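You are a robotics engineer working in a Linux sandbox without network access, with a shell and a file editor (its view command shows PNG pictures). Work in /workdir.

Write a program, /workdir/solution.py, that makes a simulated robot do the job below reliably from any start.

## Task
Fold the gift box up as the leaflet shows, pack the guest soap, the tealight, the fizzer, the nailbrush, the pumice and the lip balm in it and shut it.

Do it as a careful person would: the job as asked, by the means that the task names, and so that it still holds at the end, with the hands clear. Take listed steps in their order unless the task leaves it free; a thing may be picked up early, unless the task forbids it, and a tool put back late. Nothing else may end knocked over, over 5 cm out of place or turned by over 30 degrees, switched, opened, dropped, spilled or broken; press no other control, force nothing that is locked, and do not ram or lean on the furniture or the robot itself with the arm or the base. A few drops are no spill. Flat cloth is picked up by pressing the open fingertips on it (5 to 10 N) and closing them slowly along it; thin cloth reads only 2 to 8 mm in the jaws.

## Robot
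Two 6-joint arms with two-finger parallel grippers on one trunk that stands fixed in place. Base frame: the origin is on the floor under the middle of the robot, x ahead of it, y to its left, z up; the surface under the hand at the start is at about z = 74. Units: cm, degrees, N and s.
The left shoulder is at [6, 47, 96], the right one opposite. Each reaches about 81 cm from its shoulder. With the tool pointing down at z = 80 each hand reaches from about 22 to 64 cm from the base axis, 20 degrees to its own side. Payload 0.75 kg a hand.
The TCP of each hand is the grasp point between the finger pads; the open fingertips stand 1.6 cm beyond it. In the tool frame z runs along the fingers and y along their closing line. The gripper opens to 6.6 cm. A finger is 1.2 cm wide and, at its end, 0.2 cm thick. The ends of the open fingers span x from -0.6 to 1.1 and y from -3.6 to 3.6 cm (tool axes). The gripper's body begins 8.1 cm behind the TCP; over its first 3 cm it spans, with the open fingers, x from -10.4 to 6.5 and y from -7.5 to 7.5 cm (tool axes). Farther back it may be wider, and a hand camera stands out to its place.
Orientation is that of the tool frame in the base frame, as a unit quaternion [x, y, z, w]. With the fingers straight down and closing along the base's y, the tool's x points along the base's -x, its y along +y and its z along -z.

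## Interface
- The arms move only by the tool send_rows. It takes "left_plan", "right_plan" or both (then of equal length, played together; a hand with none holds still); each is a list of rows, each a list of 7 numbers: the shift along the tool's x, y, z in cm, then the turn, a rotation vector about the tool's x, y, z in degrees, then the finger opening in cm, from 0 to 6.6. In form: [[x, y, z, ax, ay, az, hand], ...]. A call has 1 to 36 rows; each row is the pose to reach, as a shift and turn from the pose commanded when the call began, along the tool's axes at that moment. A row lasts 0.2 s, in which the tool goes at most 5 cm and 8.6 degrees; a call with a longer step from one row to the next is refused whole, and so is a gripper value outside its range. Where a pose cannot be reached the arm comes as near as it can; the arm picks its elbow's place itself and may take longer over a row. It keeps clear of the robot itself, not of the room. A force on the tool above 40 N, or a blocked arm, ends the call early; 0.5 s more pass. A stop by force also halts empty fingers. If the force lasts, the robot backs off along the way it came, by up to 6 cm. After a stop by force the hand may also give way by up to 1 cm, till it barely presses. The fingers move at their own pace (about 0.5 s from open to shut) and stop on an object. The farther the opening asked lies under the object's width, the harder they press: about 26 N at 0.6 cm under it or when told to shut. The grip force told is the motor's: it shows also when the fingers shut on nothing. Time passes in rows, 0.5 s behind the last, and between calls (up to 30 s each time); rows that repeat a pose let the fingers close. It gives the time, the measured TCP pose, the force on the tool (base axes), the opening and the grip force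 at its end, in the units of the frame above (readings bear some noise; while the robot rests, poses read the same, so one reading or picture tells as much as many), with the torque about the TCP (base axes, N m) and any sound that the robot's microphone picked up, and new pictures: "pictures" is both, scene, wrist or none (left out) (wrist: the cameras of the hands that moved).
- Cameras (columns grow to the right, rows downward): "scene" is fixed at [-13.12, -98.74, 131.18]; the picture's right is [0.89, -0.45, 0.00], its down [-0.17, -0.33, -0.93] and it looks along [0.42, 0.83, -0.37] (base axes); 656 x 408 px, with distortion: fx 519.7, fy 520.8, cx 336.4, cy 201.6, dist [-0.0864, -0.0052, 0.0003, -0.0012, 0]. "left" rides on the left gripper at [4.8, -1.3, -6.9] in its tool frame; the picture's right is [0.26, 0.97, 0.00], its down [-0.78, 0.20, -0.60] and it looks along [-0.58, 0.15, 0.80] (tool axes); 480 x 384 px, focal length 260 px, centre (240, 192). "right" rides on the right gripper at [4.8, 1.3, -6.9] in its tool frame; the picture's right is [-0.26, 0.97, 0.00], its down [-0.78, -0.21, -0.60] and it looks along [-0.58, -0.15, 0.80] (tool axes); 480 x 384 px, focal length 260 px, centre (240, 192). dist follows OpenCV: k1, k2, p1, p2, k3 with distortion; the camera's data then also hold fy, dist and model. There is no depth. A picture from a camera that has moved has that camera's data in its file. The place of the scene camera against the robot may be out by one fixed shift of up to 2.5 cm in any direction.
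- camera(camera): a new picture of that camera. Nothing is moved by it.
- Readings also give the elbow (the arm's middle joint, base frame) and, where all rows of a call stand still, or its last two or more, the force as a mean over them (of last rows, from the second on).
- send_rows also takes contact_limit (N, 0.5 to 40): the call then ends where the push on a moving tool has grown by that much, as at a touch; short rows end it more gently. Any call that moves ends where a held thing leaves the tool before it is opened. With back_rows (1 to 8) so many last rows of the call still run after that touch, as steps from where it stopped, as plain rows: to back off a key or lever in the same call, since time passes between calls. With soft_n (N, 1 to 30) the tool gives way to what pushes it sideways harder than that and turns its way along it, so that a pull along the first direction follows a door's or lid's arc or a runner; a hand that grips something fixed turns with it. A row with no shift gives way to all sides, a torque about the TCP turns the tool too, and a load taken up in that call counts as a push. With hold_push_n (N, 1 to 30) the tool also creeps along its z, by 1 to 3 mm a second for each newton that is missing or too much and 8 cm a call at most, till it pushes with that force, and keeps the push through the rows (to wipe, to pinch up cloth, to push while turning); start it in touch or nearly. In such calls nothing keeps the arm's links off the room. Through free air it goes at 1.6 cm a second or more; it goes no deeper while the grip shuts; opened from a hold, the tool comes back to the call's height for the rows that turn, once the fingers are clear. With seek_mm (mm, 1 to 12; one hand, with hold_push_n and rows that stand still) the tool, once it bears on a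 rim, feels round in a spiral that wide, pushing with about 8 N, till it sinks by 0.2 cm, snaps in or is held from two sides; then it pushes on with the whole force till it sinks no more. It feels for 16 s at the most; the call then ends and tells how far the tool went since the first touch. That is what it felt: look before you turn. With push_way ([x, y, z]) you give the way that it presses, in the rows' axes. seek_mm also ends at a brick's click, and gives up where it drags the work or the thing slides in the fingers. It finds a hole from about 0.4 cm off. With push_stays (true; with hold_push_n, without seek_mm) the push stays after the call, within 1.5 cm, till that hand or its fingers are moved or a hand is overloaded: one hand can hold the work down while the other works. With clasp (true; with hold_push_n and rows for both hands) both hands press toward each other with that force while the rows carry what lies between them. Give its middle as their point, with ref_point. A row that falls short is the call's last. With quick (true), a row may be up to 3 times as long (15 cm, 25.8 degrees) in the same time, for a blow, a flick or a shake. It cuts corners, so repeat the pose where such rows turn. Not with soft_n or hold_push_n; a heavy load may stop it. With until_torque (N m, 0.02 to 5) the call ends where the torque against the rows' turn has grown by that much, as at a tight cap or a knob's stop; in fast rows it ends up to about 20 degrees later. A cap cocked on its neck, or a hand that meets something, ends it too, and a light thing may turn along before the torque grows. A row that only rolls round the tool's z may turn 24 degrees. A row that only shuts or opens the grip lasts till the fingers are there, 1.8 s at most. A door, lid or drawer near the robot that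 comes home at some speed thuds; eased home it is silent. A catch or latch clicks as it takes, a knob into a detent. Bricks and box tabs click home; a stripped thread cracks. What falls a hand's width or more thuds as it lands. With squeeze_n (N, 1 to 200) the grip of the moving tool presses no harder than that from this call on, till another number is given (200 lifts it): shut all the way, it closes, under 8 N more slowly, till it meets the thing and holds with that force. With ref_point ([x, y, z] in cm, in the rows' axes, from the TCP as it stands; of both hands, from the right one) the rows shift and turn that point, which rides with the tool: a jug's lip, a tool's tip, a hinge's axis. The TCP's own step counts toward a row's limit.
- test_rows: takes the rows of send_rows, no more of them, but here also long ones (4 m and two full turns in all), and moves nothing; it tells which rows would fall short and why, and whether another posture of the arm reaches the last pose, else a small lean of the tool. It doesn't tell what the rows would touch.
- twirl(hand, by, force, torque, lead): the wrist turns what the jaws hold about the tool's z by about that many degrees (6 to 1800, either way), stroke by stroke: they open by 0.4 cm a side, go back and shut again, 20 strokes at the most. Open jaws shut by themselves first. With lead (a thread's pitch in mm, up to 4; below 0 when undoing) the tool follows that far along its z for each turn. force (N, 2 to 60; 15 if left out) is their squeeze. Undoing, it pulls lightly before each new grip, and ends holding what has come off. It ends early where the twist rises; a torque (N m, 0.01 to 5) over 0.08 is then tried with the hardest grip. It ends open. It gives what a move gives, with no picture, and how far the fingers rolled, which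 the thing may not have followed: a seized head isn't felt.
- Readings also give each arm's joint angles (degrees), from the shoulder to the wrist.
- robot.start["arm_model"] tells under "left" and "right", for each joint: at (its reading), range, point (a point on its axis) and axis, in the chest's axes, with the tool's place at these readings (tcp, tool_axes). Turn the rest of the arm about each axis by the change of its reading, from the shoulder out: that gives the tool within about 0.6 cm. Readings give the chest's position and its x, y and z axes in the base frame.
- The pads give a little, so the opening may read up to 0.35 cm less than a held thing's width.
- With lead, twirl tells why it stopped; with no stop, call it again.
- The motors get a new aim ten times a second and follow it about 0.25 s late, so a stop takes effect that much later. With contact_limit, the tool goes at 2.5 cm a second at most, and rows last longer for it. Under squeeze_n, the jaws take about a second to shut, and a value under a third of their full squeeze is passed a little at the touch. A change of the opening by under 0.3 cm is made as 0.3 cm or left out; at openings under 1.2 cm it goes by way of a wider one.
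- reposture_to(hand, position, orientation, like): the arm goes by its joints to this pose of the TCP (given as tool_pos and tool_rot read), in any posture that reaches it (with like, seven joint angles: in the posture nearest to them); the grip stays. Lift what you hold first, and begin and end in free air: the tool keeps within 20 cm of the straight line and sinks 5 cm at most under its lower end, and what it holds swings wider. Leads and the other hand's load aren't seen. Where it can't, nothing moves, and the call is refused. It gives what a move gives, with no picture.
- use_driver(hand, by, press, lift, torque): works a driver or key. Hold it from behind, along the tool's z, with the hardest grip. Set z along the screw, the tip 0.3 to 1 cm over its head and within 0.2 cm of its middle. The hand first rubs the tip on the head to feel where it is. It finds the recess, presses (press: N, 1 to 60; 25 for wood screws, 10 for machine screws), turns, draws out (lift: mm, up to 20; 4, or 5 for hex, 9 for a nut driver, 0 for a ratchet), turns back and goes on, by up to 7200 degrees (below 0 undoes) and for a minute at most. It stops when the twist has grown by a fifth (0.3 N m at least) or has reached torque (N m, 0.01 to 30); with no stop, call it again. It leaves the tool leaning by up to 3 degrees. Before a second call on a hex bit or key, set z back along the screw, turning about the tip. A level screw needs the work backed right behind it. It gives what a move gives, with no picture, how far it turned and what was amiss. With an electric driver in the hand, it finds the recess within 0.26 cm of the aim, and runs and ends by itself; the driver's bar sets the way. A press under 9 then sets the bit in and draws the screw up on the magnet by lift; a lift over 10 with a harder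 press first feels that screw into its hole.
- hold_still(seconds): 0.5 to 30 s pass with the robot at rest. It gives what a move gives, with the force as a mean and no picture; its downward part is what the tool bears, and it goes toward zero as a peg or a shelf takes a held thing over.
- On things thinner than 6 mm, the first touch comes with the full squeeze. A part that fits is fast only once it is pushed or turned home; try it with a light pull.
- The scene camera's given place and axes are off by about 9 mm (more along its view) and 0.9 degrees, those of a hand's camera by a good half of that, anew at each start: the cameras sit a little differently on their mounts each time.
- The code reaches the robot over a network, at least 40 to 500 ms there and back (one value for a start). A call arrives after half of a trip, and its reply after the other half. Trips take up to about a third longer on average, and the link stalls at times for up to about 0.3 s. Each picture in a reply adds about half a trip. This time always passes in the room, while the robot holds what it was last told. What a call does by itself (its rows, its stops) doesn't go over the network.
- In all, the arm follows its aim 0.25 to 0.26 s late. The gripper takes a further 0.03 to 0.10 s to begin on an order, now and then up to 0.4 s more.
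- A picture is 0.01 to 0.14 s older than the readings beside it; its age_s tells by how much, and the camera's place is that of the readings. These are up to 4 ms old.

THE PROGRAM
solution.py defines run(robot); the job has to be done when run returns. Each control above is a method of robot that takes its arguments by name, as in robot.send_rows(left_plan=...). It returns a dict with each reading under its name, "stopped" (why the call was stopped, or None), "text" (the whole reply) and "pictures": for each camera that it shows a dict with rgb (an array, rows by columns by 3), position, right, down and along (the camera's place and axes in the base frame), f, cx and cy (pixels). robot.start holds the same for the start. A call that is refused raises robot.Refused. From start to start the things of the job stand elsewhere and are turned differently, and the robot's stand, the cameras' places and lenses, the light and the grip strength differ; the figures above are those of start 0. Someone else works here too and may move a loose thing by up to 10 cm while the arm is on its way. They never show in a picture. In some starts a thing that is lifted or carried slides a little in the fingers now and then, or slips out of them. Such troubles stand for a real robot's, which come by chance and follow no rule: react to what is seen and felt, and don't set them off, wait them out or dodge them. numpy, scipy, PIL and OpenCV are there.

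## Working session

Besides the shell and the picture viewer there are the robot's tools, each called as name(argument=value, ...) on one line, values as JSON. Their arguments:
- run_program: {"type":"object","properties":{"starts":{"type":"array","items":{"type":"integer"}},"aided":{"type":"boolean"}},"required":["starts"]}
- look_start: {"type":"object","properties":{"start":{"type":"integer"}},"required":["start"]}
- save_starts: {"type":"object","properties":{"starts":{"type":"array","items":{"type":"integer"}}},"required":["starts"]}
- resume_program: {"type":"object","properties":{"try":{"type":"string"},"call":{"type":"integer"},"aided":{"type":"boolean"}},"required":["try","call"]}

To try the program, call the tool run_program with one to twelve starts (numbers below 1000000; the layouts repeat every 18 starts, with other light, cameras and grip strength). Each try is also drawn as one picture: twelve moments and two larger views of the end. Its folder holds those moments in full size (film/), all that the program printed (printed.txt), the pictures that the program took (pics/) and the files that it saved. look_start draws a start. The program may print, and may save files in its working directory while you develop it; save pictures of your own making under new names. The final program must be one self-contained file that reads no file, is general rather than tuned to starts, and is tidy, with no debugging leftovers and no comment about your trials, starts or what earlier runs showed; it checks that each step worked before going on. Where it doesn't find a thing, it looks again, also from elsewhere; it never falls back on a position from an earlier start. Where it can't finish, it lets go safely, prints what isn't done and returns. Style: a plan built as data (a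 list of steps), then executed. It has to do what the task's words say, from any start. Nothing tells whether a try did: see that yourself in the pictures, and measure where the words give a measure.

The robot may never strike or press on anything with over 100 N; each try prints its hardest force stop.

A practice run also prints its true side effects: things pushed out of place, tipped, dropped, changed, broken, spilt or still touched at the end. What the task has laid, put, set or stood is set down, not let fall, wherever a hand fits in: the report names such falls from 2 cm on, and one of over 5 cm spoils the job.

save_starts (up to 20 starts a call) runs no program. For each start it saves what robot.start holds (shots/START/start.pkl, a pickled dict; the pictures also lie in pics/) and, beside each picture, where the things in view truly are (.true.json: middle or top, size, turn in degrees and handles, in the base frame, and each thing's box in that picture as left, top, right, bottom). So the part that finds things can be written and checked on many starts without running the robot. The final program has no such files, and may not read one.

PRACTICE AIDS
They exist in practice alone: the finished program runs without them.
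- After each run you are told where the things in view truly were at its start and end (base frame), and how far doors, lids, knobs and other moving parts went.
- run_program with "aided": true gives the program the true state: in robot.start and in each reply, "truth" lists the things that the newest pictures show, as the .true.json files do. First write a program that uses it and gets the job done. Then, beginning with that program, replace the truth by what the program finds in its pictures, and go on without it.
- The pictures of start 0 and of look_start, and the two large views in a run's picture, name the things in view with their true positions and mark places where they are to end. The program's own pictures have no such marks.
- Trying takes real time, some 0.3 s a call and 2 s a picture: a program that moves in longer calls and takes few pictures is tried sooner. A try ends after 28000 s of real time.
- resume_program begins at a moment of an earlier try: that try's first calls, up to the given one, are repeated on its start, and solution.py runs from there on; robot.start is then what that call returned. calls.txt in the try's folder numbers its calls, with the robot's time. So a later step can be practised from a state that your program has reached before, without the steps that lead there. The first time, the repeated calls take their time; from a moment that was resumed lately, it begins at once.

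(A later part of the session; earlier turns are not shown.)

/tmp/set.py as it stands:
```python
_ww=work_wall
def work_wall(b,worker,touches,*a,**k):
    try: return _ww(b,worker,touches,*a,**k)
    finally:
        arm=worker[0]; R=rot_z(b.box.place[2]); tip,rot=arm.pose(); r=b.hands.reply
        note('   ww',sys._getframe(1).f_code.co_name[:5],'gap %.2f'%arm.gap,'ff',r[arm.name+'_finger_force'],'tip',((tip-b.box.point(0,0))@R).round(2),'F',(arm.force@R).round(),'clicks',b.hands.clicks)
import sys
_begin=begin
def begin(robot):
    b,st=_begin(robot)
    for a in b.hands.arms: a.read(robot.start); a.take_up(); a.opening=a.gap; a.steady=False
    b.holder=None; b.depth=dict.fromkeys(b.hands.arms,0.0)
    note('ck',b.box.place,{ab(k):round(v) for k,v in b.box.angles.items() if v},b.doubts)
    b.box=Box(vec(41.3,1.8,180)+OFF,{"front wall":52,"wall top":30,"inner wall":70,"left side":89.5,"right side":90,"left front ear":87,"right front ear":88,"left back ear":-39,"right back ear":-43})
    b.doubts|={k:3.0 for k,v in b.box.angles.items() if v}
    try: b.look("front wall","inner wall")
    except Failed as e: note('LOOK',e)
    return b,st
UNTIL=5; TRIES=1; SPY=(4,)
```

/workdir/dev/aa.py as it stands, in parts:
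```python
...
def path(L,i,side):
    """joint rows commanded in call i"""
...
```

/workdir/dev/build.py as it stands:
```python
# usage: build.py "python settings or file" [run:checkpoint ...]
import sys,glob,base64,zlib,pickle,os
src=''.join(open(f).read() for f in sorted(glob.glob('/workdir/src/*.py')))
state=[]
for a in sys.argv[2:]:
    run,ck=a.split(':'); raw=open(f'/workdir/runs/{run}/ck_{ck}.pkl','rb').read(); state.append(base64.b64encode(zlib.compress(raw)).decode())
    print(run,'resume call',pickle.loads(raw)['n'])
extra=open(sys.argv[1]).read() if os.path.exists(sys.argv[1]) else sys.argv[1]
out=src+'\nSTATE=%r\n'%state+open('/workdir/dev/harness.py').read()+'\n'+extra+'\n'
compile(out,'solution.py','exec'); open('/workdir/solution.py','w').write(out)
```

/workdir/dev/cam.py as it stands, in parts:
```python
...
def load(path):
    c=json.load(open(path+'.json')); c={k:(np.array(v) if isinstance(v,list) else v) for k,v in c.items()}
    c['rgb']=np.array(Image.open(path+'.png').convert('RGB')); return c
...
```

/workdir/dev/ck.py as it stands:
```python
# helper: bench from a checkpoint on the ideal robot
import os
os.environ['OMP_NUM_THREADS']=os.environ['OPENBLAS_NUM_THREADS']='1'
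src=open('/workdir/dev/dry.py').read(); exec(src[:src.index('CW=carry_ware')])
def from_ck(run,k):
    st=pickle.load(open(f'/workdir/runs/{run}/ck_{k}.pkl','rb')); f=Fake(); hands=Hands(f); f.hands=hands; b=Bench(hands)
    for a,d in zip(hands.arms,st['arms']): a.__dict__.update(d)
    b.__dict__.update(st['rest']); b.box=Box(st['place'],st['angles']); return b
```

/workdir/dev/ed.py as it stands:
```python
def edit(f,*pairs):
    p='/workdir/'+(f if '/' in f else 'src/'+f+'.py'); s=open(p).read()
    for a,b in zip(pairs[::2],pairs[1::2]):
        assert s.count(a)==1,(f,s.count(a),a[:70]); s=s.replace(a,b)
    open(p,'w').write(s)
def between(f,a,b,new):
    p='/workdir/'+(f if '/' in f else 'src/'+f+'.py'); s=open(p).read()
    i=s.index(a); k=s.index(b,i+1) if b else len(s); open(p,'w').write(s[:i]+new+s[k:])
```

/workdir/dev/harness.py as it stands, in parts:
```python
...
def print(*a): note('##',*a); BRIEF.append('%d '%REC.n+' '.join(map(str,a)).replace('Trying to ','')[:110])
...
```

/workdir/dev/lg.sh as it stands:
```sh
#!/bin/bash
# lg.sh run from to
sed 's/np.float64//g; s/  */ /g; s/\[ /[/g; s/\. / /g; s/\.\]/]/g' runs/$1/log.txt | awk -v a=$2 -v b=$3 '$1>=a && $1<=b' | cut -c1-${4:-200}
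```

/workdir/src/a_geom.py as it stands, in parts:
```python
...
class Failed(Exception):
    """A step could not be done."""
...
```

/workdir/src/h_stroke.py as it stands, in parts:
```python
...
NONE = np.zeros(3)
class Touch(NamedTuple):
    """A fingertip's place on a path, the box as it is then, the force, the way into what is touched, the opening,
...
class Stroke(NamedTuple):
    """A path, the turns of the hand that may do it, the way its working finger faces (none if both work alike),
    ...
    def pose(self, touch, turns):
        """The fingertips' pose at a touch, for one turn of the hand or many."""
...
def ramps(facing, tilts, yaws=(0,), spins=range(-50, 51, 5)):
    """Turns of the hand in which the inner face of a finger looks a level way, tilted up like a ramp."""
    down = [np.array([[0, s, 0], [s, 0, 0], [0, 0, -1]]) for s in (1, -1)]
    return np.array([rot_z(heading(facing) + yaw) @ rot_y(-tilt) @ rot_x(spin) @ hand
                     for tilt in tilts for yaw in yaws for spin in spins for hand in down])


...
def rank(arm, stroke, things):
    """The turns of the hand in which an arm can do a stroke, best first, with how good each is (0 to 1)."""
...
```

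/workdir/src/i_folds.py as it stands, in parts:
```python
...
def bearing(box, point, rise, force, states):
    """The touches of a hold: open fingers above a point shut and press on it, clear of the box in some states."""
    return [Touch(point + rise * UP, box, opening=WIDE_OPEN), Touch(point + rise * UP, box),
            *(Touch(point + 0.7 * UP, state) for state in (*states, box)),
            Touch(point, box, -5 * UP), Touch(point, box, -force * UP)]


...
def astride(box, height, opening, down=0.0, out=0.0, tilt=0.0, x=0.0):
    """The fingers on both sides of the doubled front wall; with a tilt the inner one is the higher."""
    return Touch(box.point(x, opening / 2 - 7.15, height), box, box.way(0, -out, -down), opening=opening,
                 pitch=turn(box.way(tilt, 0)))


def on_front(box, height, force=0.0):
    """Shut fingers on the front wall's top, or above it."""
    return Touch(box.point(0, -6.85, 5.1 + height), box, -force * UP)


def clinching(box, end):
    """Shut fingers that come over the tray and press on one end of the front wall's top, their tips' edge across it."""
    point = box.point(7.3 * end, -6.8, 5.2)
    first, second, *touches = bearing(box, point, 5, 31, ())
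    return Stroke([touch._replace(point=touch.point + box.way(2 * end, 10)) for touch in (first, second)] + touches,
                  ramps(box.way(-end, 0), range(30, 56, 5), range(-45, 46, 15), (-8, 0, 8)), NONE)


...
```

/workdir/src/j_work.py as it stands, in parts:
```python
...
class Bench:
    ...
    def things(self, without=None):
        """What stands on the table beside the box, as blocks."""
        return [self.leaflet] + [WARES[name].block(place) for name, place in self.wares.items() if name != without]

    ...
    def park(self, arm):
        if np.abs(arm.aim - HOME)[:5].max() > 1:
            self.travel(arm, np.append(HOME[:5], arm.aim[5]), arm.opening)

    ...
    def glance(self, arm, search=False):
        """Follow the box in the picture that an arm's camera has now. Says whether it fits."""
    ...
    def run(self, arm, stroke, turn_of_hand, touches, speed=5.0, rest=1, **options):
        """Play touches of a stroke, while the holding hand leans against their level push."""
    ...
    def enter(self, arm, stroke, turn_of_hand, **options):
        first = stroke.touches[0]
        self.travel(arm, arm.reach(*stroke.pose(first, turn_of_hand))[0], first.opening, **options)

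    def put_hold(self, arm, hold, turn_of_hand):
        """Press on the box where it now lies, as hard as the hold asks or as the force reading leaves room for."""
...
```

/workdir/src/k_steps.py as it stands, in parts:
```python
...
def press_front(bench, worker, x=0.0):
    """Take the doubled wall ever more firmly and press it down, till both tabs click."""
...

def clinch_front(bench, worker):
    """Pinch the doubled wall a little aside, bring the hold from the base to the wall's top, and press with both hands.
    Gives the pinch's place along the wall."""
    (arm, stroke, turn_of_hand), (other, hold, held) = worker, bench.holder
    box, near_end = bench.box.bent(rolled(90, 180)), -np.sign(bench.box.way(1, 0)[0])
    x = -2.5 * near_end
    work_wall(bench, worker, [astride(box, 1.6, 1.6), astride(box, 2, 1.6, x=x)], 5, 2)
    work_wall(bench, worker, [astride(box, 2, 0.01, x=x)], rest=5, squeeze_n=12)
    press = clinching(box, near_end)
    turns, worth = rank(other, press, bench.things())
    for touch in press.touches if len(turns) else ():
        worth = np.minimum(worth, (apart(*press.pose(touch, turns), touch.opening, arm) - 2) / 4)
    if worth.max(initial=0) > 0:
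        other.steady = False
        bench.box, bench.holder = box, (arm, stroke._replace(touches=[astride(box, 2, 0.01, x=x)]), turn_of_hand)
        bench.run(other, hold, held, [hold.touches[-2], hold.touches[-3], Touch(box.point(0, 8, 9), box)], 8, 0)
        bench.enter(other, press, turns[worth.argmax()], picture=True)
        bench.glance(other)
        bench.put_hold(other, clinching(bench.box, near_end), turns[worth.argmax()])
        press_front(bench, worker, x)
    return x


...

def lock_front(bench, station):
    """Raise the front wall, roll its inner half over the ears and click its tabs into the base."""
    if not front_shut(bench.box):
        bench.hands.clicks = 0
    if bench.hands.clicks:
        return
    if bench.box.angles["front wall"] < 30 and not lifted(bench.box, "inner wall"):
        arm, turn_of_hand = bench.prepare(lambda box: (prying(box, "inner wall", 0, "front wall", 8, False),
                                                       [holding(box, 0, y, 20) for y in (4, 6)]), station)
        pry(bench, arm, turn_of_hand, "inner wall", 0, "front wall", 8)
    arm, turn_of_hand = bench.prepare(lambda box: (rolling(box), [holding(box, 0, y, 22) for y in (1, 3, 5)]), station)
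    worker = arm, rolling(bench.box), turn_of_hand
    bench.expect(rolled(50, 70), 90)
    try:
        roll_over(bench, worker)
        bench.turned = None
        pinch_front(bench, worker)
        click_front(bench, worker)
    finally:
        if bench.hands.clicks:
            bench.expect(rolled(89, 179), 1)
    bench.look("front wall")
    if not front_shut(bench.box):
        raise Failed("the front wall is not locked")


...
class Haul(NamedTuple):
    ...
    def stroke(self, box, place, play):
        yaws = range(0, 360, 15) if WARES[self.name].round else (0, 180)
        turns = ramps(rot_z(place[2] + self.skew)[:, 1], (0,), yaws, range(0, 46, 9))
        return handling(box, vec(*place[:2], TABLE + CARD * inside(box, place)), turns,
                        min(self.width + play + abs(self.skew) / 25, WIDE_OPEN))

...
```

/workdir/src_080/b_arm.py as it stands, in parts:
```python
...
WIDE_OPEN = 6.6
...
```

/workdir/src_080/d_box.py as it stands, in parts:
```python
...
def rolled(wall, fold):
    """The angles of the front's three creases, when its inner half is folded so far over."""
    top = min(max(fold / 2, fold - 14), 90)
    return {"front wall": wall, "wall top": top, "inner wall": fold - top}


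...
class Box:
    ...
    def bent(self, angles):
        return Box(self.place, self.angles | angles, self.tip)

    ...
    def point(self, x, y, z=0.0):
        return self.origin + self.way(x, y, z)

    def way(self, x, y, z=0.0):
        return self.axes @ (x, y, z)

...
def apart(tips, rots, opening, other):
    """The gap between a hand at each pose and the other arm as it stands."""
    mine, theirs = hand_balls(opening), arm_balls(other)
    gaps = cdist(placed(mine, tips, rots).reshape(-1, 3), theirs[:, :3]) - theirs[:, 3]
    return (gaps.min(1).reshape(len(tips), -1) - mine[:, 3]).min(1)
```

```bash
cd /workdir; dev/lg.sh 091_start157 183 999 200 | grep -v miss | cut -c1-170 | tail -62
```

```text
183 634 spy IW=119 box [41.2 2.2 178.7] l [-0.1 -7.2 1.9] F[4 -7 22] r [-0.4 3 0.8] F[-1 -2 21]
183 634 ww press gap 0.82 ff 25.3 tip [-0.01 -7.45 1.9 ] F [4 -7 22] clicks 0
184 636 spy WT=61 box [41.2 2.2 178.7] l [-0.1 -7.2 1.9] F[7 -10 26] r [-0.4 3 0.8] F[-2 -1 20]
184 636 ww press gap 0.82 ff 25.4 tip [0.01 -7.48 1.9 ] F [7 -10 26] clicks 0
185 637 spy box [41.2 2.2 178.7] l [-0.1 -7.2 1.9] F[5 -8 -1] r [-0.4 3 0.8] F[-0 -1 22]
185 637 ww press gap 0.82 ff 25.4 tip [0.01 -7.48 1.9 ] F [5 -8 -1] clicks 0
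186 640 spy FW=90 IW=115 WT=55 box [41.3 2.1 178.7] l [-1.9 -7.1 1.6] F[13 -12 3] r [-0.3 2.9 0.8] F[-1 -0 21]
186 640 ww clinc gap 1.57 ff 2.9 tip [-1.91 -7.18 1.62] F [13 -12 3] clicks 0
187 642 spy FW=91 IW=120 WT=60 box [41.3 2.1 177.7] l [-1.9 -7.3 1.6] F[11 -9 4] r [-0.5 3 0.8] F[-1 -1 21]
187 642 ww clinc gap 0.88 ff 11.0 tip [-2.04 -7.37 1.62] F [11 -9 4] clicks 0
188 645 spy IW=119 box [41.6 1.9 178.7] l [-1.9 -7.2 1.6] F[7 -8 2] r [0.2 8.1 8.9] F[-7 -6 -5]
190 653 spy box [41.8 1.8 178.7] l [-1.9 -7.3 1.7] F[6 -4 2] r [9.7 3.4 10.2] F[-3 -7 -6]
191 654 spy box [41.8 1.8 178.7] l [-1.9 -7.3 1.8] F[4 -5 2] r [9.7 3.4 10.2] F[-2 -7 -6]
191 654 glance r #3 [(0.91)] FW=90~90 WT=90~90 IW=90~90 err [0 0.1 0.3] | BAD WT 90/60 IW 90/119
192 657 spy RFE=90 box [41.9 1.8 178.7] l [-1.8 -7.3 1.7] F[4 -3 1] r [7.4 -6.9 6.2] F[3 10 4]
193 660 spy IW=107 WT=73 box [41.9 1.8 179.7] l [-1.9 -7.2 1.7] F[3 -3 1] r [8 -7.4 5.3] F[1 6 24]
194 661 spy IW=104 LS=91 WT=76 box [41.9 1.8 179.7] l [-1.9 -7.2 1.7] F[3 -3 -0] r [7.9 -7.4 5.2] F[1 1 32]
195 662 spy WT=77 box [41.9 1.8 179.7] l [-1.9 -7.2 1.7] F[3 -2 0] r [7.9 -7.4 5.2] F[1 1 24]
196 664 spy IW=100 WT=79 box [41.9 1.8 179.7] l [-2.5 -7.1 2.1] F[-2 2 -4] r [7.9 -7.4 5.2] F[2 2 25]
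196 664 ww press gap 1.57 ff 0.0 tip [-2.46 -7 2.06] F [-2 2 -4] clicks 0
197 666 spy FW=90 IW=102 box [41.9 1.7 179.7] l [-2.5 -7.3 2.1] F[6 -3 0] r [7.9 -7.4 5.2] F[1 2 26]
197 666 ww press gap 0.88 ff 15.3 tip [-2.46 -7.13 2.1 ] F [6 -3 0] clicks 0
198 667 spy FW=91 IW=101 box [41.9 1.7 179.7] l [-2.5 -7.3 2.1] F[0 1 15] r [7.9 -7.4 5.1] F[0 1 24]
198 667 ww press gap 0.88 ff 15.5 tip [-2.47 -7.12 2.05] F [0 1 15] clicks 0
199 669 !! ['heard: click, click']
199 669 spy box [41.9 1.7 179.7] l [-2.5 -7.3 1.7] F[3 -2 18] r [7.9 -7.4 5.1] F[1 1 25]
199 669 ww press gap 0.88 ff 15.6 tip [-2.51 -7.08 1.73] F [3 -2 18] clicks 2
200 670 spy FW=90 box [41.9 1.7 179.7] l [-2.5 -7.3 1.6] F[-7 7 -0] r [7.9 -7.5 5.2] F[2 1 27]
200 670 ww press gap 0.85 ff 15.1 tip [-2.51 -7.12 1.64] F [-7 7 -0] clicks 2
201 671 spy IW=100 box [41.9 1.7 179.7] l [-2.6 -7.4 1.7] F[1 -1 -3] r [7.8 -7.5 5.2] F[1 2 25]
201 671 ww click gap 2.35 ff 0.1 tip [-2.54 -7.17 1.69] F [1 -1 -3] clicks 2
202 674 spy box [41.9 1.7 179.7] l [-2.5 -7.4 7.9] F[-3 2 -5] r [7.8 -7.5 5.2] F[1 2 25]
202 674 ww click gap 6.60 ff 0.0 tip [-2.44 -7.16 7.93] F [-3 2 -5] clicks 2
204 676 spy box [41.9 1.7 179.7] l [2.6 -6.9 15.7] F[13 -8 -0] r [7.8 -7.5 5.2] F[1 2 25]
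204 676 glance l* #4 [(0.88)] err [-0 0 -0.4] | BAD WT 90/79 IW 89/100
205 678 spy box [41.9 1.7 179.7] l [1.4 -28.9 34.3] F[-7 4 4] r [7.8 -7.5 5.2] F[0 2 25]
206 682 spy BW=-1 IW=103 WT=76 box [39.8 -8.3 177.7] l [0.8 -39 34.4] F[-7 3 4] r [7.6 -7 10.4] F[-2 -9 -5]
207 686 spy BW=-0 LLW=1 box [47 -9.4 138.7] l [31.3 -25.9 34.3] F[-8 -1 2] r [-10 19.7 34.8] F[0 -1 -6]
```

```bash
cd /workdir && python - <<'E'
import sys; sys.path.insert(0,'dev')
from ed import *
between('i_folds','def clinching','def rearing','''def clinching(box, end):
    """Shut fingers that come over the tray and press on one end of the front wall's top, their tips' edge across it."""
    first, above, *touches = bearing(box, box.point(7.3 * end, -6.65, 5.2), 3, 31, ())
    return Stroke([first._replace(point=first.point + box.way(2 * end, 10, 2)),
                   above._replace(point=above.point + box.way(2 * end, 0)), *touches],
                  ramps(box.way(-end, 0), range(30, 56, 5), range(-45, 46, 15), (-8, 0, 8)), NONE)


''')
E
timeout 500 python dev/t50.py 2>&1 | grep -v "^ \|^$" | cut -c1-140; sed -i 's/UNTIL=5; TRIES=1; SPY=(4,)/UNTIL=6; TRIES=1; SPY=()/' /tmp/set.py; python dev/build.py /tmp/set.py 082_start157:4
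```

```text
063_start33 [ 40.   3. 180.] left gaps [104.9 105.9 105.9   3.9   6.3   3.5   3.7   6.6   6.9] z [-0.5 -0.5 -0.7]
063_start41 [ 40.   0. 180.] left gaps [104.  103.  103.    1.9   6.4   2.7   2.9   6.    6.1] z [-0.5 -0.5 -0.7]
063_start48 [40. -3. -2.] right gaps [104.8 106.  106.    4.    6.4   3.5   3.7   6.6   6.9] z [ 0.5 -0.5 -0.7]
063_start57 [ 40.  -0. 180.] left gaps [103.8 102.9 102.9   1.9   5.6   2.5   2.8   5.8   6. ] z [-0.4 -0.6 -0.7]
065_start74ecent call last):
IndexError: list index out of range
065_start77 [ 41.   0. 180.] left gaps [104.  103.  103.    1.9   6.4   2.7   2.9   6.    6.2] z [-0.5 -0.5 -0.7]
065_start80 [ 40.   0. 181.] left gaps [102.6 101.5 101.5   0.2   6.3   2.7   3.    6.    6.2] z [-0.5 -0.5 -0.7]
065_start83 [ 45.  -1. 173.] left gaps [103.5 103.  103.    0.9   4.5   2.2   2.4   5.4   5.5] z [-0.8 -0.1 -0.6]
067_start86 [ 40.   3. 176.] left gaps [103.9 102.9 102.9   1.6   5.7   2.5   2.7   5.6   5.9] z [-0.4 -0.6 -0.7]
067_start89 [40. -6. 10.] right gaps [106.7 106.5 106.5   4.1   5.5   2.4   2.6   4.6   4.9] z [ 0.4 -0.5 -0.7]
067_start92ecent call last):
IndexError: list index out of range
067_start95 [ 40.   1. 181.] left gaps [104.  103.1 103.1   1.9   6.4   2.7   2.9   6.    6.2] z [-0.5 -0.5 -0.7]
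082_start133 [ 42.   0. 180.] left gaps [106.  105.9 105.9   3.2   6.7   2.8   3.1   6.3   6.4] z [-0.6 -0.4 -0.6]
082_start157 [ 41.   1. 177.] left gaps [105.9 105.9 105.9   3.1   6.6   2.7   2.9   6.    6.2] z [-0.5 -0.5 -0.7]
082_start157 resume call 140
```

resume_program(try="081_start157", call=261, aided=true)

```text
start 157: the program ran to its end; ended at 689 s after 68 calls; force stops 0; side effects: none; picture: runs/092_start157/film.png
truly, at the start (base frame, cm): gift box middle [47.9, 3.4, 74.1], turned 160.0 degrees; guest soap middle [40.4, 25.6, 74.9], turned -45.0 degrees; gift box inside top [47.8, 3.2, 74.3], turned 160.0 degrees; tealight middle [42.7, 32.4, 74.8], turned 81.0 degrees; fizzer middle [59.2, 23.1, 74.9], turned 1.0 degrees; nailbrush middle [66.3, -44.6, 74.9], turned 17.0 degrees; pumice middle [68.4, -20.2, 74.9], turned 47.0 degrees; lip balm middle [66.2, -36.1, 74.9], turned 142.0 degrees; gift box right lid wing middle [31.4, -11.2, 74.1], turned to 0.0 degrees (shut 90.0, open 0.0); gift box lid middle [41.3, -14.5, 74.1], turned to -0.0 degrees (shut 90.0, open 0.0); gift box right back ear middle [33.7, -1.8, 74.1], turned to 0.0 degrees (shut 90.0, open 0.0); gift box lid flap middle [38.3, -22.8, 74.1], turned to 0.0 degrees (shut 90.0, open 0.0); gift box back wall middle [44.5, -5.8, 74.1], turned to -0.0 degrees (shut 90.0, open 0.0); gift box right side middle [37.1, 7.3, 74.1], turned to 0.0 degrees (shut 90.0, open 0.0); gift box left lid wing middle [51.1, -18.4, 74.1], turned to 0.0 degrees (shut 90.0, open 0.0); gift box right front ear middle [40.5, 16.7, 74.1], turned to -0.0 degrees (shut 90.0, open 0.0)
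truly, at the end (base frame, cm): gift box middle [48.2, -27.7, 74.2], turned 95.0 degrees; guest soap middle [40.5, 25.5, 74.9], turned -44.0 degrees; gift box inside top [48.1, -27.7, 74.3], turned 95.0 degrees; tealight middle [42.7, 32.4, 74.8], turned 81.0 degrees; fizzer middle [59.2, 23.1, 74.9], turned 1.0 degrees; nailbrush middle [66.3, -44.6, 74.9], turned 17.0 degrees; pumice middle [68.4, -20.2, 74.9], turned 47.0 degrees; lip balm middle [66.2, -36.1, 74.9], turned 142.0 degrees; gift box left back ear middle [40.2, -39.3, 76.5], turned to -39.1 degrees (shut 90.0, open 0.0); gift box wall top middle [55.3, -27.0, 78.9], turned to 81.9 degrees (shut 90.0, open 0.0); gift box left side middle [49.1, -36.8, 76.5], turned to 90.0 degrees (shut 90.0, open 0.0); gift box back wall middle [38.5, -28.6, 74.2], turned to -0.1 degrees (shut 90.0, open 0.0); gift box right back ear middle [38.2, -17.7, 76.5], turned to -43.5 degrees (shut 90.0, open 0.0); gift box right side middle [47.4, -18.6, 76.5], turned to 90.8 degrees (shut 90.0, open 0.0); gift box inner wall middle [54.9, -27.1, 76.6], turned to 97.2 degrees (shut 90.0, open 0.0); gift box front wall middle [55.6, -27.0, 76.5], turned to 89.5 degrees (shut 90.0, open 0.0)
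truly, parts that move: gift box right lid wing turns from 90 (shut) to 0 (open) degrees: 0 at the start, 0 to 0.7 on the way, 0.7 at the end; gift box lid turns from 90 (shut) to 0 (open) degrees: -0 at the start, -0 to -0 on the way, -0 at the end; gift box right back ear turns from 90 (shut) to 0 (open) degrees: 0 at the start, -43.6 to 0 on the way, -43.5 at the end; gift box lid flap turns from 90 (shut) to 0 (open) degrees: 0 at the start, 0 to 0 on the way, 0 at the end; gift box back wall turns from 90 (shut) to 0 (open) degrees: -0 at the start, -0.1 to 0.2 on the way, -0.1 at the end; gift box right side turns from 90 (shut) to 0 (open) degrees: 0 at the start, 0 to 90.8 on the way, 90.8 at the end; gift box left lid wing turns from 90 (shut) to 0 (open) degrees: 0 at the start, 0 to 0.1 on the way, 0.1 at the end; gift box right front ear turns from 90 (shut) to 0 (open) degrees: -0 at the start, -0 to 90.1 on the way, 89.6 at the end
206 turn in the left back ear: the box is not made out.
reached step 5, call 208, t 688, real 243
```

```bash
cd /workdir; dev/lg.sh 092_start157 180 999 200 | grep -v miss | cut -c1-150 | tail -32; for d in runs/076_* runs/079_*; do echo "== $d: $(cat $d/printed.txt | sed 's/^[0-9]* //' | uniq -c | sed 's/  */ /g' | tr '\n' '|' | cut -c1-260)"; done
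```

```text
180 628 ww press gap 0.88 ff 7.8 tip [0.15 -7.3 1.76] F [-3 4 -2] clicks 0
181 630 ww press gap 0.82 ff 24.6 tip [0.11 -7.23 1.72] F [-7 6 12] clicks 0
182 631 ww press gap 0.82 ff 24.7 tip [0.13 -7.27 1.72] F [0 -2 17] clicks 0
183 632 ww press gap 0.82 ff 24.7 tip [0.13 -7.22 1.72] F [-0 -0 25] clicks 0
184 633 ww press gap 0.82 ff 24.7 tip [0.1 -7.24 1.72] F [7 -8 -0] clicks 0
185 635 ww clinc gap 1.50 ff 1.8 tip [-1.69 -7.04 1.76] F [12 -11 2] clicks 0
186 637 ww clinc gap 0.85 ff 14.2 tip [-1.85 -7.29 1.71] F [6 -5 5] clicks 0
190 650 glance r #3 [(0.92)] FW=90~90 WT=90~90 IW=90~90 err [-0 0 -0.4] | FW=91 IW=119 LFE=90 RBE=-43 RFE=90 RS=91 WT=60 BAD WT 90/60 IW 90/119
193 657 !! ['heard: click, click']
195 658 ww click gap 2.38 ff 0.0 tip [-2.1 -7.05 1.73] F [9 -9 2] clicks 2
196 661 ww click gap 6.58 ff 0.1 tip [-2.26 -7.12 7.79] F [1 1 -6] clicks 2
198 664 glance l* #4 [(0.86)] err [0 0.1 0.1] | FW=90 IW=96 WT=85 BAD WT 90/85 IW 89/96
198 664 == step 5 turn in the left back ear
201 672 !! ['heard: thud']
202 675 glance l #5 [0.0] err [-6.5 29.7 85.1] | IW=97 RLW=1 WT=82 BAD WT 90/82 IW 89/97
203 677 glance l* #6 [0.0, 0.0] err [-6.5 29.7 85.1] | BAD WT 90/82 IW 89/97
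204 680 glance r* #7 [0.0, (0.07)] err [-6.5 29.7 85.1] | BAD WT 90/82 IW 89/97
205 683 glance l* #8 [0.0, (0.19)] err [-6.5 29.7 85.1] | BAD WT 90/82 IW 89/97
206 684 glance r* #9 [(0.05), (0.04)] err [-6.5 29.7 85.1] | BAD WT 90/82 IW 89/97
206 684 ## Trying to turn in the left back ear: the box is not made out.
== runs/076_start92:  1 pack the pumice: the pumice is not in the fingers.| 1 pack the lip balm: stopped in row 5 (right hand): the held thing left the tool; the commanded pose is now the | 1 reached step 19, call 443, t 1088, real 797|
== runs/079_start92:  1 pack the lip balm: the box has moved.| 1 reached step 19, call 460, t 1139, real 292|
```

```bash
cd /workdir && ls runs/092_start157/film; python - <<'E'
import pickle,numpy as np
L=pickle.load(open('/workdir/runs/092_start157/log.pkl','rb'))
for e in L:
    if 191<=e['n']<=201: r=e['reply']; print(e['n'],e['call'],[k for k in e['kw'] if 'plan' in k],r['time'],r['right_tool_pos'],r['right_wrist_force'],r['right_opening'])
E
python - <<'E'
import glob,cv2,numpy as np
p=sorted(glob.glob('/workdir/runs/092_start157/film/*'))
print(p)
t=[cv2.resize(cv2.imread(f),(640,400)) for f in p[-6:-2]]
cv2.imwrite('/workdir/v/a.png',np.vstack([np.hstack(t[:2]),np.hstack(t[2:])]))
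E
```

```text
00_550s.png
01_550s.png
02_579s.png
03_579s.png
04_611s.png
05_611s.png
06_649s.png
07_649s.png
08_684s.png
09_684s.png
10_689s.png
11_689s.png
191 send_rows ['right_plan'] 652.4 [34.61, 6.93, 81.07] [-3.7, -9.2, 5.8] 0.0
192 send_rows ['right_plan'] 655.2 [34.72, 7.12, 80.31] [-0.4, -2.0, 22.8] 0.0
193 send_rows ['right_plan'] 656.6 [34.69, 7.08, 80.1] [1.2, -3.7, 33.1] 0.0
194 send_rows ['right_plan'] 657.3 [34.86, 7.02, 80.1] [-0.3, -5.8, 27.8] 0.0
195 send_rows ['left_plan'] 658.5 [34.88, 7.02, 80.07] [-0.4, -6.6, 26.0] 0.0
196 send_rows ['left_plan'] 660.9 [34.88, 7.03, 80.06] [-2.2, -6.4, 27.1] 0.0
197 reposture_to [] 661.7 [34.88, 7.03, 80.05] [-0.9, -6.4, 27.7] 0.0
198 send_rows ['left_plan'] 663.5 [34.88, 7.04, 80.05] [-0.6, -6.9, 29.0] 0.0
199 send_rows ['left_plan'] 665.6 [34.88, 7.05, 80.05] [-1.6, -5.7, 27.8] 0.0
200 send_rows ['right_plan'] 667.8 [32.44, 7.1, 82.96] [3.4, 9.5, -7.1] 0.0
201 send_rows ['right_plan'] 672.2 [40.78, -30.95, 109.66] [7.0, 3.9, 3.8] 0.0
['/workdir/runs/092_start157/film/00_550s.png', '/workdir/runs/092_start157/film/01_550s.png', '/workdir/runs/092_start157/film/02_579s.png', '/workdir/runs/092_start157/film/03_579s.png', '/workdir/runs/092_start157/film/04_611s.png', '/workdir/runs/092_start157/film/05_611s.png', '/workdir/runs/092_start157/film/06_649s.png', '/workdir/runs/092_start157/film/07_649s.png', '/workdir/runs/092_start157/film/08_684s.png', '/workdir/runs/092_start157/film/09_684s.png', '/workdir/runs/092_start157/film/10_689s.png', '/workdir/runs/092_start157/film/11_689s.png']
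```

View /workdir/v/a.png

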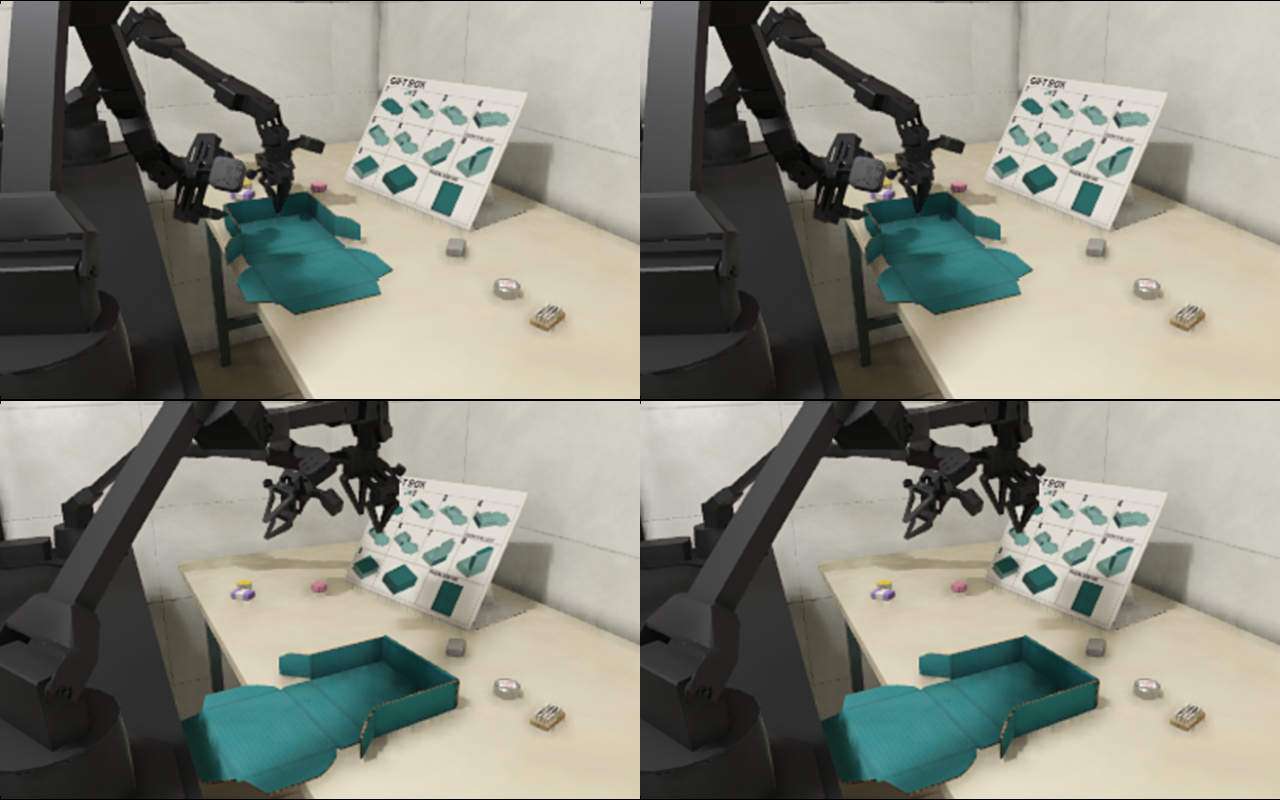

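```bash
cd /workdir && python - <<'E'
import sys; sys.path.insert(0,'dev')
from ed import *
between('k_steps','def clinch_front','def lock_front','''def relieve(bench, worker, pinch, squeeze, away):
    """The fingers pinch the doubled wall and keep the box, while the holding hand comes off the card to a place."""
    (arm, stroke, turn_of_hand), (other, hold, held) = worker, bench.holder
    work_wall(bench, worker, [pinch], rest=5, squeeze_n=squeeze)
    other.steady, bench.holder = False, (arm, stroke._replace(touches=[pinch]), turn_of_hand)
    bench.run(other, hold, held, [hold.touches[-2], hold.touches[-3], Touch(away, bench.box)], 5, 2)


def clinch_front(bench, worker):
    """Pinch the doubled wall a little aside, bring the hold from the base to the wall's top, and press with both hands.
    Gives the pinch's place along the wall."""
    arm, other = worker[0], bench.holder[0]
    box, near_end = bench.box.bent(rolled(90, 180)), -np.sign(bench.box.way(1, 0)[0])
    x, press = -2.5 * near_end, clinching(box, near_end)
    work_wall(bench, worker, [astride(box, 1.6, 1.6), astride(box, 2, 1.6, x=x)], 5, 2)
    turns, worth = rank(other, press, bench.things())
    for touch in press.touches if len(turns) else ():
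        worth = np.minimum(worth, (apart(*press.pose(touch, turns), touch.opening, arm) - 2) / 4)
    if worth.max(initial=0) > 0:
        bench.box = box
        relieve(bench, worker, astride(box, 2, 0.01, x=x), 12, box.point(0, 8, 9))
        bench.enter(other, press, turns[worth.argmax()], picture=True)
        bench.glance(other)
        press = clinching(bench.box, near_end)
        bench.put_hold(other, press, turns[worth.argmax()])
        press_front(bench, worker, x)
        relieve(bench, worker, astride(bench.box, 1.6, 0.01, x=x), 200, press.touches[1].point)
        bench.run(other, press, turns[worth.argmax()], press.touches[:1], 6)
        bench.park(other)
        bench.holder = None
    return x


def click_front(bench, worker):
    """Press the doubled wall down till both tabs click: held in the fingers, with both hands, or from above."""
    press_front(bench, worker)
    x = 0 if bench.hands.clicks else clinch_front(bench, worker)
    box = bench.box
    work_wall(bench, worker, [astride(box, 1.6, 2.4, x=x)], 5, 2, squeeze_n=200)
    work_wall(bench, worker, [astride(box, 4, 4, x=x), astride(box, 8, WIDE_OPEN, x=x)], 5)
    if bench.hands.clicks == 1 and bench.holder:
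        work_wall(bench, worker, [on_front(box, 3), on_front(box, 2)], 5, 3)
        work_wall(bench, worker, [on_front(box, 0, 8), on_front(box, 0, 16)], rest=2)
        work_wall(bench, worker, [on_front(box, 5)], 6)
    if not bench.hands.clicks:
        raise Failed("the tabs do not click in")


''')
E
timeout 500 python dev/t50.py 2>&1 | grep -v "^ \|^$" | cut -c1-140 | head -4; python dev/build.py /tmp/set.py 082_start157:4; ls runs | grep "^07" | tr '\n' ' '
```

```text
063_start33 [ 40.   3. 180.] left gaps [104.9 105.9 105.9   3.9   6.3   3.5   3.7   6.6   6.9   3.4   4.5   7. ] z [-0.6 -0.6 -0.6]
063_start41 [ 40.   0. 180.] left gaps [104.  103.  103.    1.9   6.4   2.7   2.9   6.    6.1   2.5   3.7   6.2] z [-0.6 -0.6 -0.6]
063_start48 [40. -3. -2.] right gaps [104.8 106.  106.    4.    6.4   3.5   3.7   6.6   6.9   3.4   4.5   7. ] z [ 0.6 -0.6 -0.6]
063_start57 [ 40.  -0. 180.] left gaps [103.8 102.9 102.9   1.9   5.6   2.5   2.8   5.8   6.    2.3   3.6   5.9] z [-0.5 -0.7 -0.6]
082_start157 resume call 140
070_start99 071_start92 072_start92 073_start92 074_start92 075_start92 076_start92 077_start110 077_start111 077_start112 077_start113 077_start114 077_start115 077_start116 077_start117 077_start118 077_start119 077_start120 077_start121 078_start122 078_start123 078_start124 078_start125 078_start126 078_start127 078_start130 078_start135 078_start139 078_start140 078_start143 078_start145 079_start92 
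```

resume_program(try="081_start157", call=261, aided=true)

```text
start 157: the program ran to its end; ended at 636 s after 36 calls; force stops 0; side effects: none; picture: runs/093_start157/film.png
truly, at the start (base frame, cm): gift box middle [47.9, 3.4, 74.1], turned 160.0 degrees; guest soap middle [40.4, 25.6, 74.9], turned -45.0 degrees; gift box inside top [47.8, 3.2, 74.3], turned 160.0 degrees; tealight middle [42.7, 32.4, 74.8], turned 81.0 degrees; fizzer middle [59.2, 23.1, 74.9], turned 1.0 degrees; nailbrush middle [66.3, -44.6, 74.9], turned 17.0 degrees; pumice middle [68.4, -20.2, 74.9], turned 47.0 degrees; lip balm middle [66.2, -36.1, 74.9], turned 142.0 degrees; gift box right lid wing middle [31.4, -11.2, 74.1], turned to 0.0 degrees (shut 90.0, open 0.0); gift box lid middle [41.3, -14.5, 74.1], turned to -0.0 degrees (shut 90.0, open 0.0); gift box right back ear middle [33.7, -1.8, 74.1], turned to 0.0 degrees (shut 90.0, open 0.0); gift box lid flap middle [38.3, -22.8, 74.1], turned to 0.0 degrees (shut 90.0, open 0.0); gift box back wall middle [44.5, -5.8, 74.1], turned to -0.0 degrees (shut 90.0, open 0.0); gift box right side middle [37.1, 7.3, 74.1], turned to 0.0 degrees (shut 90.0, open 0.0); gift box left lid wing middle [51.1, -18.4, 74.1], turned to 0.0 degrees (shut 90.0, open 0.0); gift box right front ear middle [40.5, 16.7, 74.1], turned to -0.0 degrees (shut 90.0, open 0.0)
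truly, at the end (base frame, cm): gift box middle [41.4, 2.2, 74.2], turned 179.0 degrees; guest soap middle [40.5, 25.5, 74.9], turned -44.0 degrees; gift box inside top [41.4, 2.1, 74.3], turned 179.0 degrees; tealight middle [42.7, 32.4, 74.8], turned 81.0 degrees; fizzer middle [59.2, 23.1, 74.9], turned 1.0 degrees; nailbrush middle [66.3, -44.6, 74.9], turned 17.0 degrees; pumice middle [68.4, -20.2, 74.9], turned 47.0 degrees; lip balm middle [66.2, -36.1, 74.9], turned 142.0 degrees; gift box lid flap middle [40.9, -25.6, 74.2], turned to 0.0 degrees (shut 90.0, open 0.0); gift box inner wall middle [41.6, 10.7, 79.8], turned to 70.3 degrees (shut 90.0, open 0.0); gift box wall top middle [41.6, 12.6, 78.2], turned to 25.3 degrees (shut 90.0, open 0.0); gift box lid middle [41.0, -16.8, 74.1], turned to -0.0 degrees (shut 90.0, open 0.0); gift box right lid wing middle [30.6, -16.9, 74.2], turned to 0.0 degrees (shut 90.0, open 0.0); gift box left lid wing middle [51.5, -17.3, 74.2], turned to 0.0 degrees (shut 90.0, open 0.0); gift box front wall middle [41.6, 11.1, 76.0], turned to 52.1 degrees (shut 90.0, open 0.0); gift box right front ear middle [35.4, 9.5, 76.4], turned to 88.6 degrees (shut 90.0, open 0.0)
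truly, parts that move: gift box right lid wing turns from 90 (shut) to 0 (open) degrees: 0 at the start, 0 to 0 on the way, 0 at the end; gift box lid turns from 90 (shut) to 0 (open) degrees: -0 at the start, -0 to -0 on the way, -0 at the end; gift box right back ear turns from 90 (shut) to 0 (open) degrees: 0 at the start, -43.6 to 0 on the way, -43.5 at the end; gift box lid flap turns from 90 (shut) to 0 (open) degrees: 0 at the start, 0 to 0 on the way, 0 at the end; gift box back wall turns from 90 (shut) to 0 (open) degrees: -0 at the start, -0 to -0 on the way, -0 at the end; gift box right side turns from 90 (shut) to 0 (open) degrees: 0 at the start, 0 to 91.9 on the way, 91.8 at the end; gift box left lid wing turns from 90 (shut) to 0 (open) degrees: 0 at the start, 0 to 0.1 on the way, 0 at the end; gift box right front ear turns from 90 (shut) to 0 (open) degrees: -0 at the start, -0 to 92.8 on the way, 88.6 at the end
170 roll the front wall over and lock it: the tabs jam on the base.
reached step 4, call 176, t 636, real 158
```

```bash
cd /workdir; dev/lg.sh 093_start157 183 999 200 | grep -v miss | cut -c1-150 | tail -32; for d in runs/078_*; do echo "== $d: $(cat $d/printed.txt | sed 's/^Trying to //' | uniq -c | sed 's/  */ /g' | cut -c1-70 | tr '\n' '|' | cut -c1-300)"; done
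```

```text
== runs/078_start122:  1 fold up the near side: stopped in row 1 (left hand): the force on t| 1 pack the pumice: stopped in row 5 (right hand): the held thing left| 1 The box is folded, packed and shut.|
== runs/078_start123:  1 pack the tealight: the tealight is not in the fingers.| 1 The box is folded, packed and shut.|
== runs/078_start124:  1 set the box on its base: the box has moved.| 1 The box is folded, packed and shut.|
== runs/078_start125:  1 fold up the near side: the finger did not get under the left side.| 1 The box is folded, packed and shut.|
== runs/078_start126:  1 shut the lid: the lid does not stay shut.| 1 The box is folded, packed and shut.|
== runs/078_start127:  1 pack the tealight: the tealight is not in the fingers.| 1 The box is folded, packed and shut.|
== runs/078_start130:  1 The box is folded, packed and shut.|
== runs/078_start135:  1 The box is folded, packed and shut.|
== runs/078_start139:  1 pack the pumice: the pumice is not in the fingers.| 1 The box is folded, packed and shut.|
== runs/078_start140:  1 pack the guest soap: the guest soap is not in the fingers.| 1 The box is folded, packed and shut.|
== runs/078_start143:  1 pack the fizzer: the fizzer is not in the fingers.| 1 The box is folded, packed and shut.|
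== runs/078_start145:  9 pack the fizzer: the fizzer is not found.| 1 Not done: pack the fizzer; pack the nailbrush; pack the pumice; pac|
```

```bash
cd /workdir && dev/lg.sh 093_start157 158 999 200 | grep -v miss | cut -c1-150 | head -22; sed -i 's/TRIES=1/TRIES=4/' /tmp/set.py; python dev/build.py /tmp/set.py 082_start157:4
```

```text
158 587 ww roll_ gap 3.73 ff 4.8 tip [0.07 -5.85 1.27] F [7 -14 -1] clicks 0
159 589 ww roll_ gap 3.35 ff 3.3 tip [0.06 -5.94 0.55] F [1 -4 16] clicks 0
160 590 ww roll_ gap 3.23 ff 22.0 tip [0.11 -5.97 0.57] F [-8 8 0] clicks 0
161 591 ww roll_ gap 3.20 ff 21.4 tip [0.07 -5.99 0.54] F [-13 14 -4] clicks 0
162 592 ww roll_ gap 3.20 ff 20.5 tip [0.14 -6.06 0.59] F [-13 15 -5] clicks 0
163 594 ww pinch gap 3.17 ff 21.2 tip [0.32 -6.11 0.59] F [-5 10 0] clicks 0
164 597 ww pinch gap 3.15 ff 22.4 tip [0.62 -6.63 0.65] F [9 -5 4] clicks 0
165 601 ww pinch gap 3.23 ff 23.0 tip [0.54 -6.62 0.61] F [8 -5 2] clicks 0
166 605 ww pinch gap 3.35 ff 25.1 tip [0.42 -6.73 0.79] F [9 -7 4] clicks 0
167 609 ww pinch gap 3.50 ff 25.1 tip [0.28 -6.98 0.74] F [9 -7 4] clicks 0
168 613 ww pinch gap 3.67 ff 25.2 tip [-0.04 -7.49 0.61] F [10 -10 6] clicks 0
169 618 ww pinch gap 3.75 ff 25.1 tip [-0.3 -7.88 0.61] F [10 -12 6] clicks 0
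170 623 ww pinch gap 3.75 ff 25.1 tip [-0.51 -8.09 0.63] F [9 -12 7] clicks 0
170 623 ## Trying to roll the front wall over and lock it: the tabs jam on the base.
082_start157 resume call 140
```

resume_program(try="081_start157", call=261, aided=true)

```text
start 157: the program ran to its end; ended at 737 s after 86 calls; force stops 0; side effects: none; picture: runs/094_start157/film.png
truly, at the start (base frame, cm): gift box middle [47.9, 3.4, 74.1], turned 160.0 degrees; guest soap middle [40.4, 25.6, 74.9], turned -45.0 degrees; gift box inside top [47.8, 3.2, 74.3], turned 160.0 degrees; tealight middle [42.7, 32.4, 74.8], turned 81.0 degrees; fizzer middle [59.2, 23.1, 74.9], turned 1.0 degrees; nailbrush middle [66.3, -44.6, 74.9], turned 17.0 degrees; pumice middle [68.4, -20.2, 74.9], turned 47.0 degrees; lip balm middle [66.2, -36.1, 74.9], turned 142.0 degrees; gift box right lid wing middle [31.4, -11.2, 74.1], turned to 0.0 degrees (shut 90.0, open 0.0); gift box lid middle [41.3, -14.5, 74.1], turned to -0.0 degrees (shut 90.0, open 0.0); gift box right back ear middle [33.7, -1.8, 74.1], turned to 0.0 degrees (shut 90.0, open 0.0); gift box lid flap middle [38.3, -22.8, 74.1], turned to 0.0 degrees (shut 90.0, open 0.0); gift box back wall middle [44.5, -5.8, 74.1], turned to -0.0 degrees (shut 90.0, open 0.0); gift box right side middle [37.1, 7.3, 74.1], turned to 0.0 degrees (shut 90.0, open 0.0); gift box left lid wing middle [51.1, -18.4, 74.1], turned to 0.0 degrees (shut 90.0, open 0.0); gift box right front ear middle [40.5, 16.7, 74.1], turned to -0.0 degrees (shut 90.0, open 0.0)
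truly, at the end (base frame, cm): gift box middle [40.1, 0.0, 74.2], turned -179.0 degrees; guest soap middle [40.5, 25.5, 74.9], turned -44.0 degrees; gift box inside top [40.1, -0.1, 74.3], turned -179.0 degrees; tealight middle [42.7, 32.4, 74.8], turned 81.0 degrees; fizzer middle [59.2, 23.1, 74.9], turned 1.0 degrees; nailbrush middle [66.3, -44.6, 74.9], turned 17.0 degrees; pumice middle [68.4, -20.2, 74.9], turned 47.0 degrees; lip balm middle [66.2, -36.1, 74.9], turned 142.0 degrees; gift box lid flap middle [40.6, -27.8, 74.2], turned to 0.0 degrees (shut 90.0, open 0.0); gift box lid middle [40.4, -19.0, 74.1], turned to -0.0 degrees (shut 90.0, open 0.0); gift box left lid wing middle [50.9, -19.1, 74.2], turned to 1.0 degrees (shut 90.0, open 0.0); gift box right lid wing middle [30.0, -19.5, 74.2], turned to 0.1 degrees (shut 90.0, open 0.0); gift box wall top middle [40.0, 7.1, 78.9], turned to 80.4 degrees (shut 90.0, open 0.0); gift box front wall middle [40.0, 7.5, 76.5], turned to 89.5 degrees (shut 90.0, open 0.0); gift box inner wall middle [40.0, 6.8, 76.7], turned to 98.6 degrees (shut 90.0, open 0.0); gift box right back ear middle [29.4, -9.2, 76.5], turned to -42.9 degrees (shut 90.0, open 0.0)
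truly, parts that move: gift box right lid wing turns from 90 (shut) to 0 (open) degrees: 0 at the start, 0 to 0.1 on the way, 0.1 at the end; gift box lid turns from 90 (shut) to 0 (open) degrees: -0 at the start, -0 to -0 on the way, -0 at the end; gift box right back ear turns from 90 (shut) to 0 (open) degrees: 0 at the start, -43.6 to 0 on the way, -42.9 at the end; gift box lid flap turns from 90 (shut) to 0 (open) degrees: 0 at the start, 0 to 0 on the way, 0 at the end; gift box back wall turns from 90 (shut) to 0 (open) degrees: -0 at the start, -0 to 0.2 on the way, 0 at the end; gift box right side turns from 90 (shut) to 0 (open) degrees: 0 at the start, 0 to 91.3 on the way, 91.3 at the end; gift box left lid wing turns from 90 (shut) to 0 (open) degrees: 0 at the start, 0 to 1 on the way, 1 at the end; gift box right front ear turns from 90 (shut) to 0 (open) degrees: -0 at the start, -0 to 90 on the way, 89.6 at the end
reached step 6, call 226, t 737, real 297
```

```bash
cd /workdir; dev/lg.sh 094_start157 158 999 200 | grep -v "miss\|ww roll\|ww press" | cut -c1-150 | tail -42
```

```text
163 594 ww pinch gap 3.12 ff 22.1 tip [0.43 -6.12 0.5 ] F [-8 15 -8] clicks 0
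164 597 ww pinch gap 3.02 ff 23.7 tip [0.77 -6.65 0.64] F [9 -5 2] clicks 0
165 601 ww pinch gap 3.02 ff 24.3 tip [0.74 -6.75 0.55] F [6 -1 3] clicks 0
166 605 ww pinch gap 3.05 ff 20.1 tip [0.57 -6.78 0.56] F [7 -6 3] clicks 0
167 609 ww pinch gap 2.88 ff 23.5 tip [0.55 -6.96 0.56] F [9 -9 3] clicks 0
168 613 ww pinch gap 0.88 ff 17.5 tip [-0.01 -7.85 0.51] F [10 -13 3] clicks 0
187 643 ww clinc gap 1.62 ff 2.7 tip [-1.86 -7.31 1.57] F [14 -12 3] clicks 0
188 645 ww relie gap 0.90 ff 11.5 tip [-2.06 -7.62 1.52] F [16 -16 4] clicks 0
192 659 glance r #3 [(0.91)] FW=90~90 WT=90~90 IW=90~90 err [0 0.1 -0.3] | FW=91 IW=119 LFE=90 LS=91 RBE=-43 RFE=90 RS=91 WT=60 BAD WT 90/60 IW 90/119
195 666 !! ['heard: click, click']
197 669 ww relie gap 0.85 ff 24.7 tip [-1.81 -6.89 1.57] F [17 -14 6] clicks 2
201 680 ww click gap 2.45 ff 0.1 tip [-3.03 -6.91 1.88] F [-2 1 2] clicks 2
202 682 ww click gap 6.60 ff 0.1 tip [-2.61 -7.5 7.85] F [-1 1 -6] clicks 2
204 685 glance l* #4 [(0.86)] err [0 0.1 0.5] | FW=90 IW=99 WT=80 BAD WT 90/80 IW 89/99
204 685 == step 5 turn in the left back ear
204 685 shift [43.7 1.6 180.2] 0 -> [40 0 180]
205 688 glance l #5 [(0.93)] err [0.1 0.1 0.5] | BAD WT 90/80 IW 89/99
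212 700 glance r* #6 [(0.82)] RS=93~2 err [-0.2 -0 0.1] | BAD WT 90/80 IW 89/99
214 706 glance l #7 [(1.0)] err [-0.2 0 -0.1] | BAD WT 90/80 IW 89/99
219 715 glance r #8 [(0.9)] err [-0.2 0.2 0.9] | BAD WT 90/80 IW 89/99
219 715 prepared right q [30 47 71 44 42 -107] hold [58 46 86 -16 34 141]
223 730 glance r* #9 [(0.82)] LS=90~2 LBE=84~2 err [-0.2 0.1 0.2] | LS=92 BAD WT 90/80 IW 89/99
```

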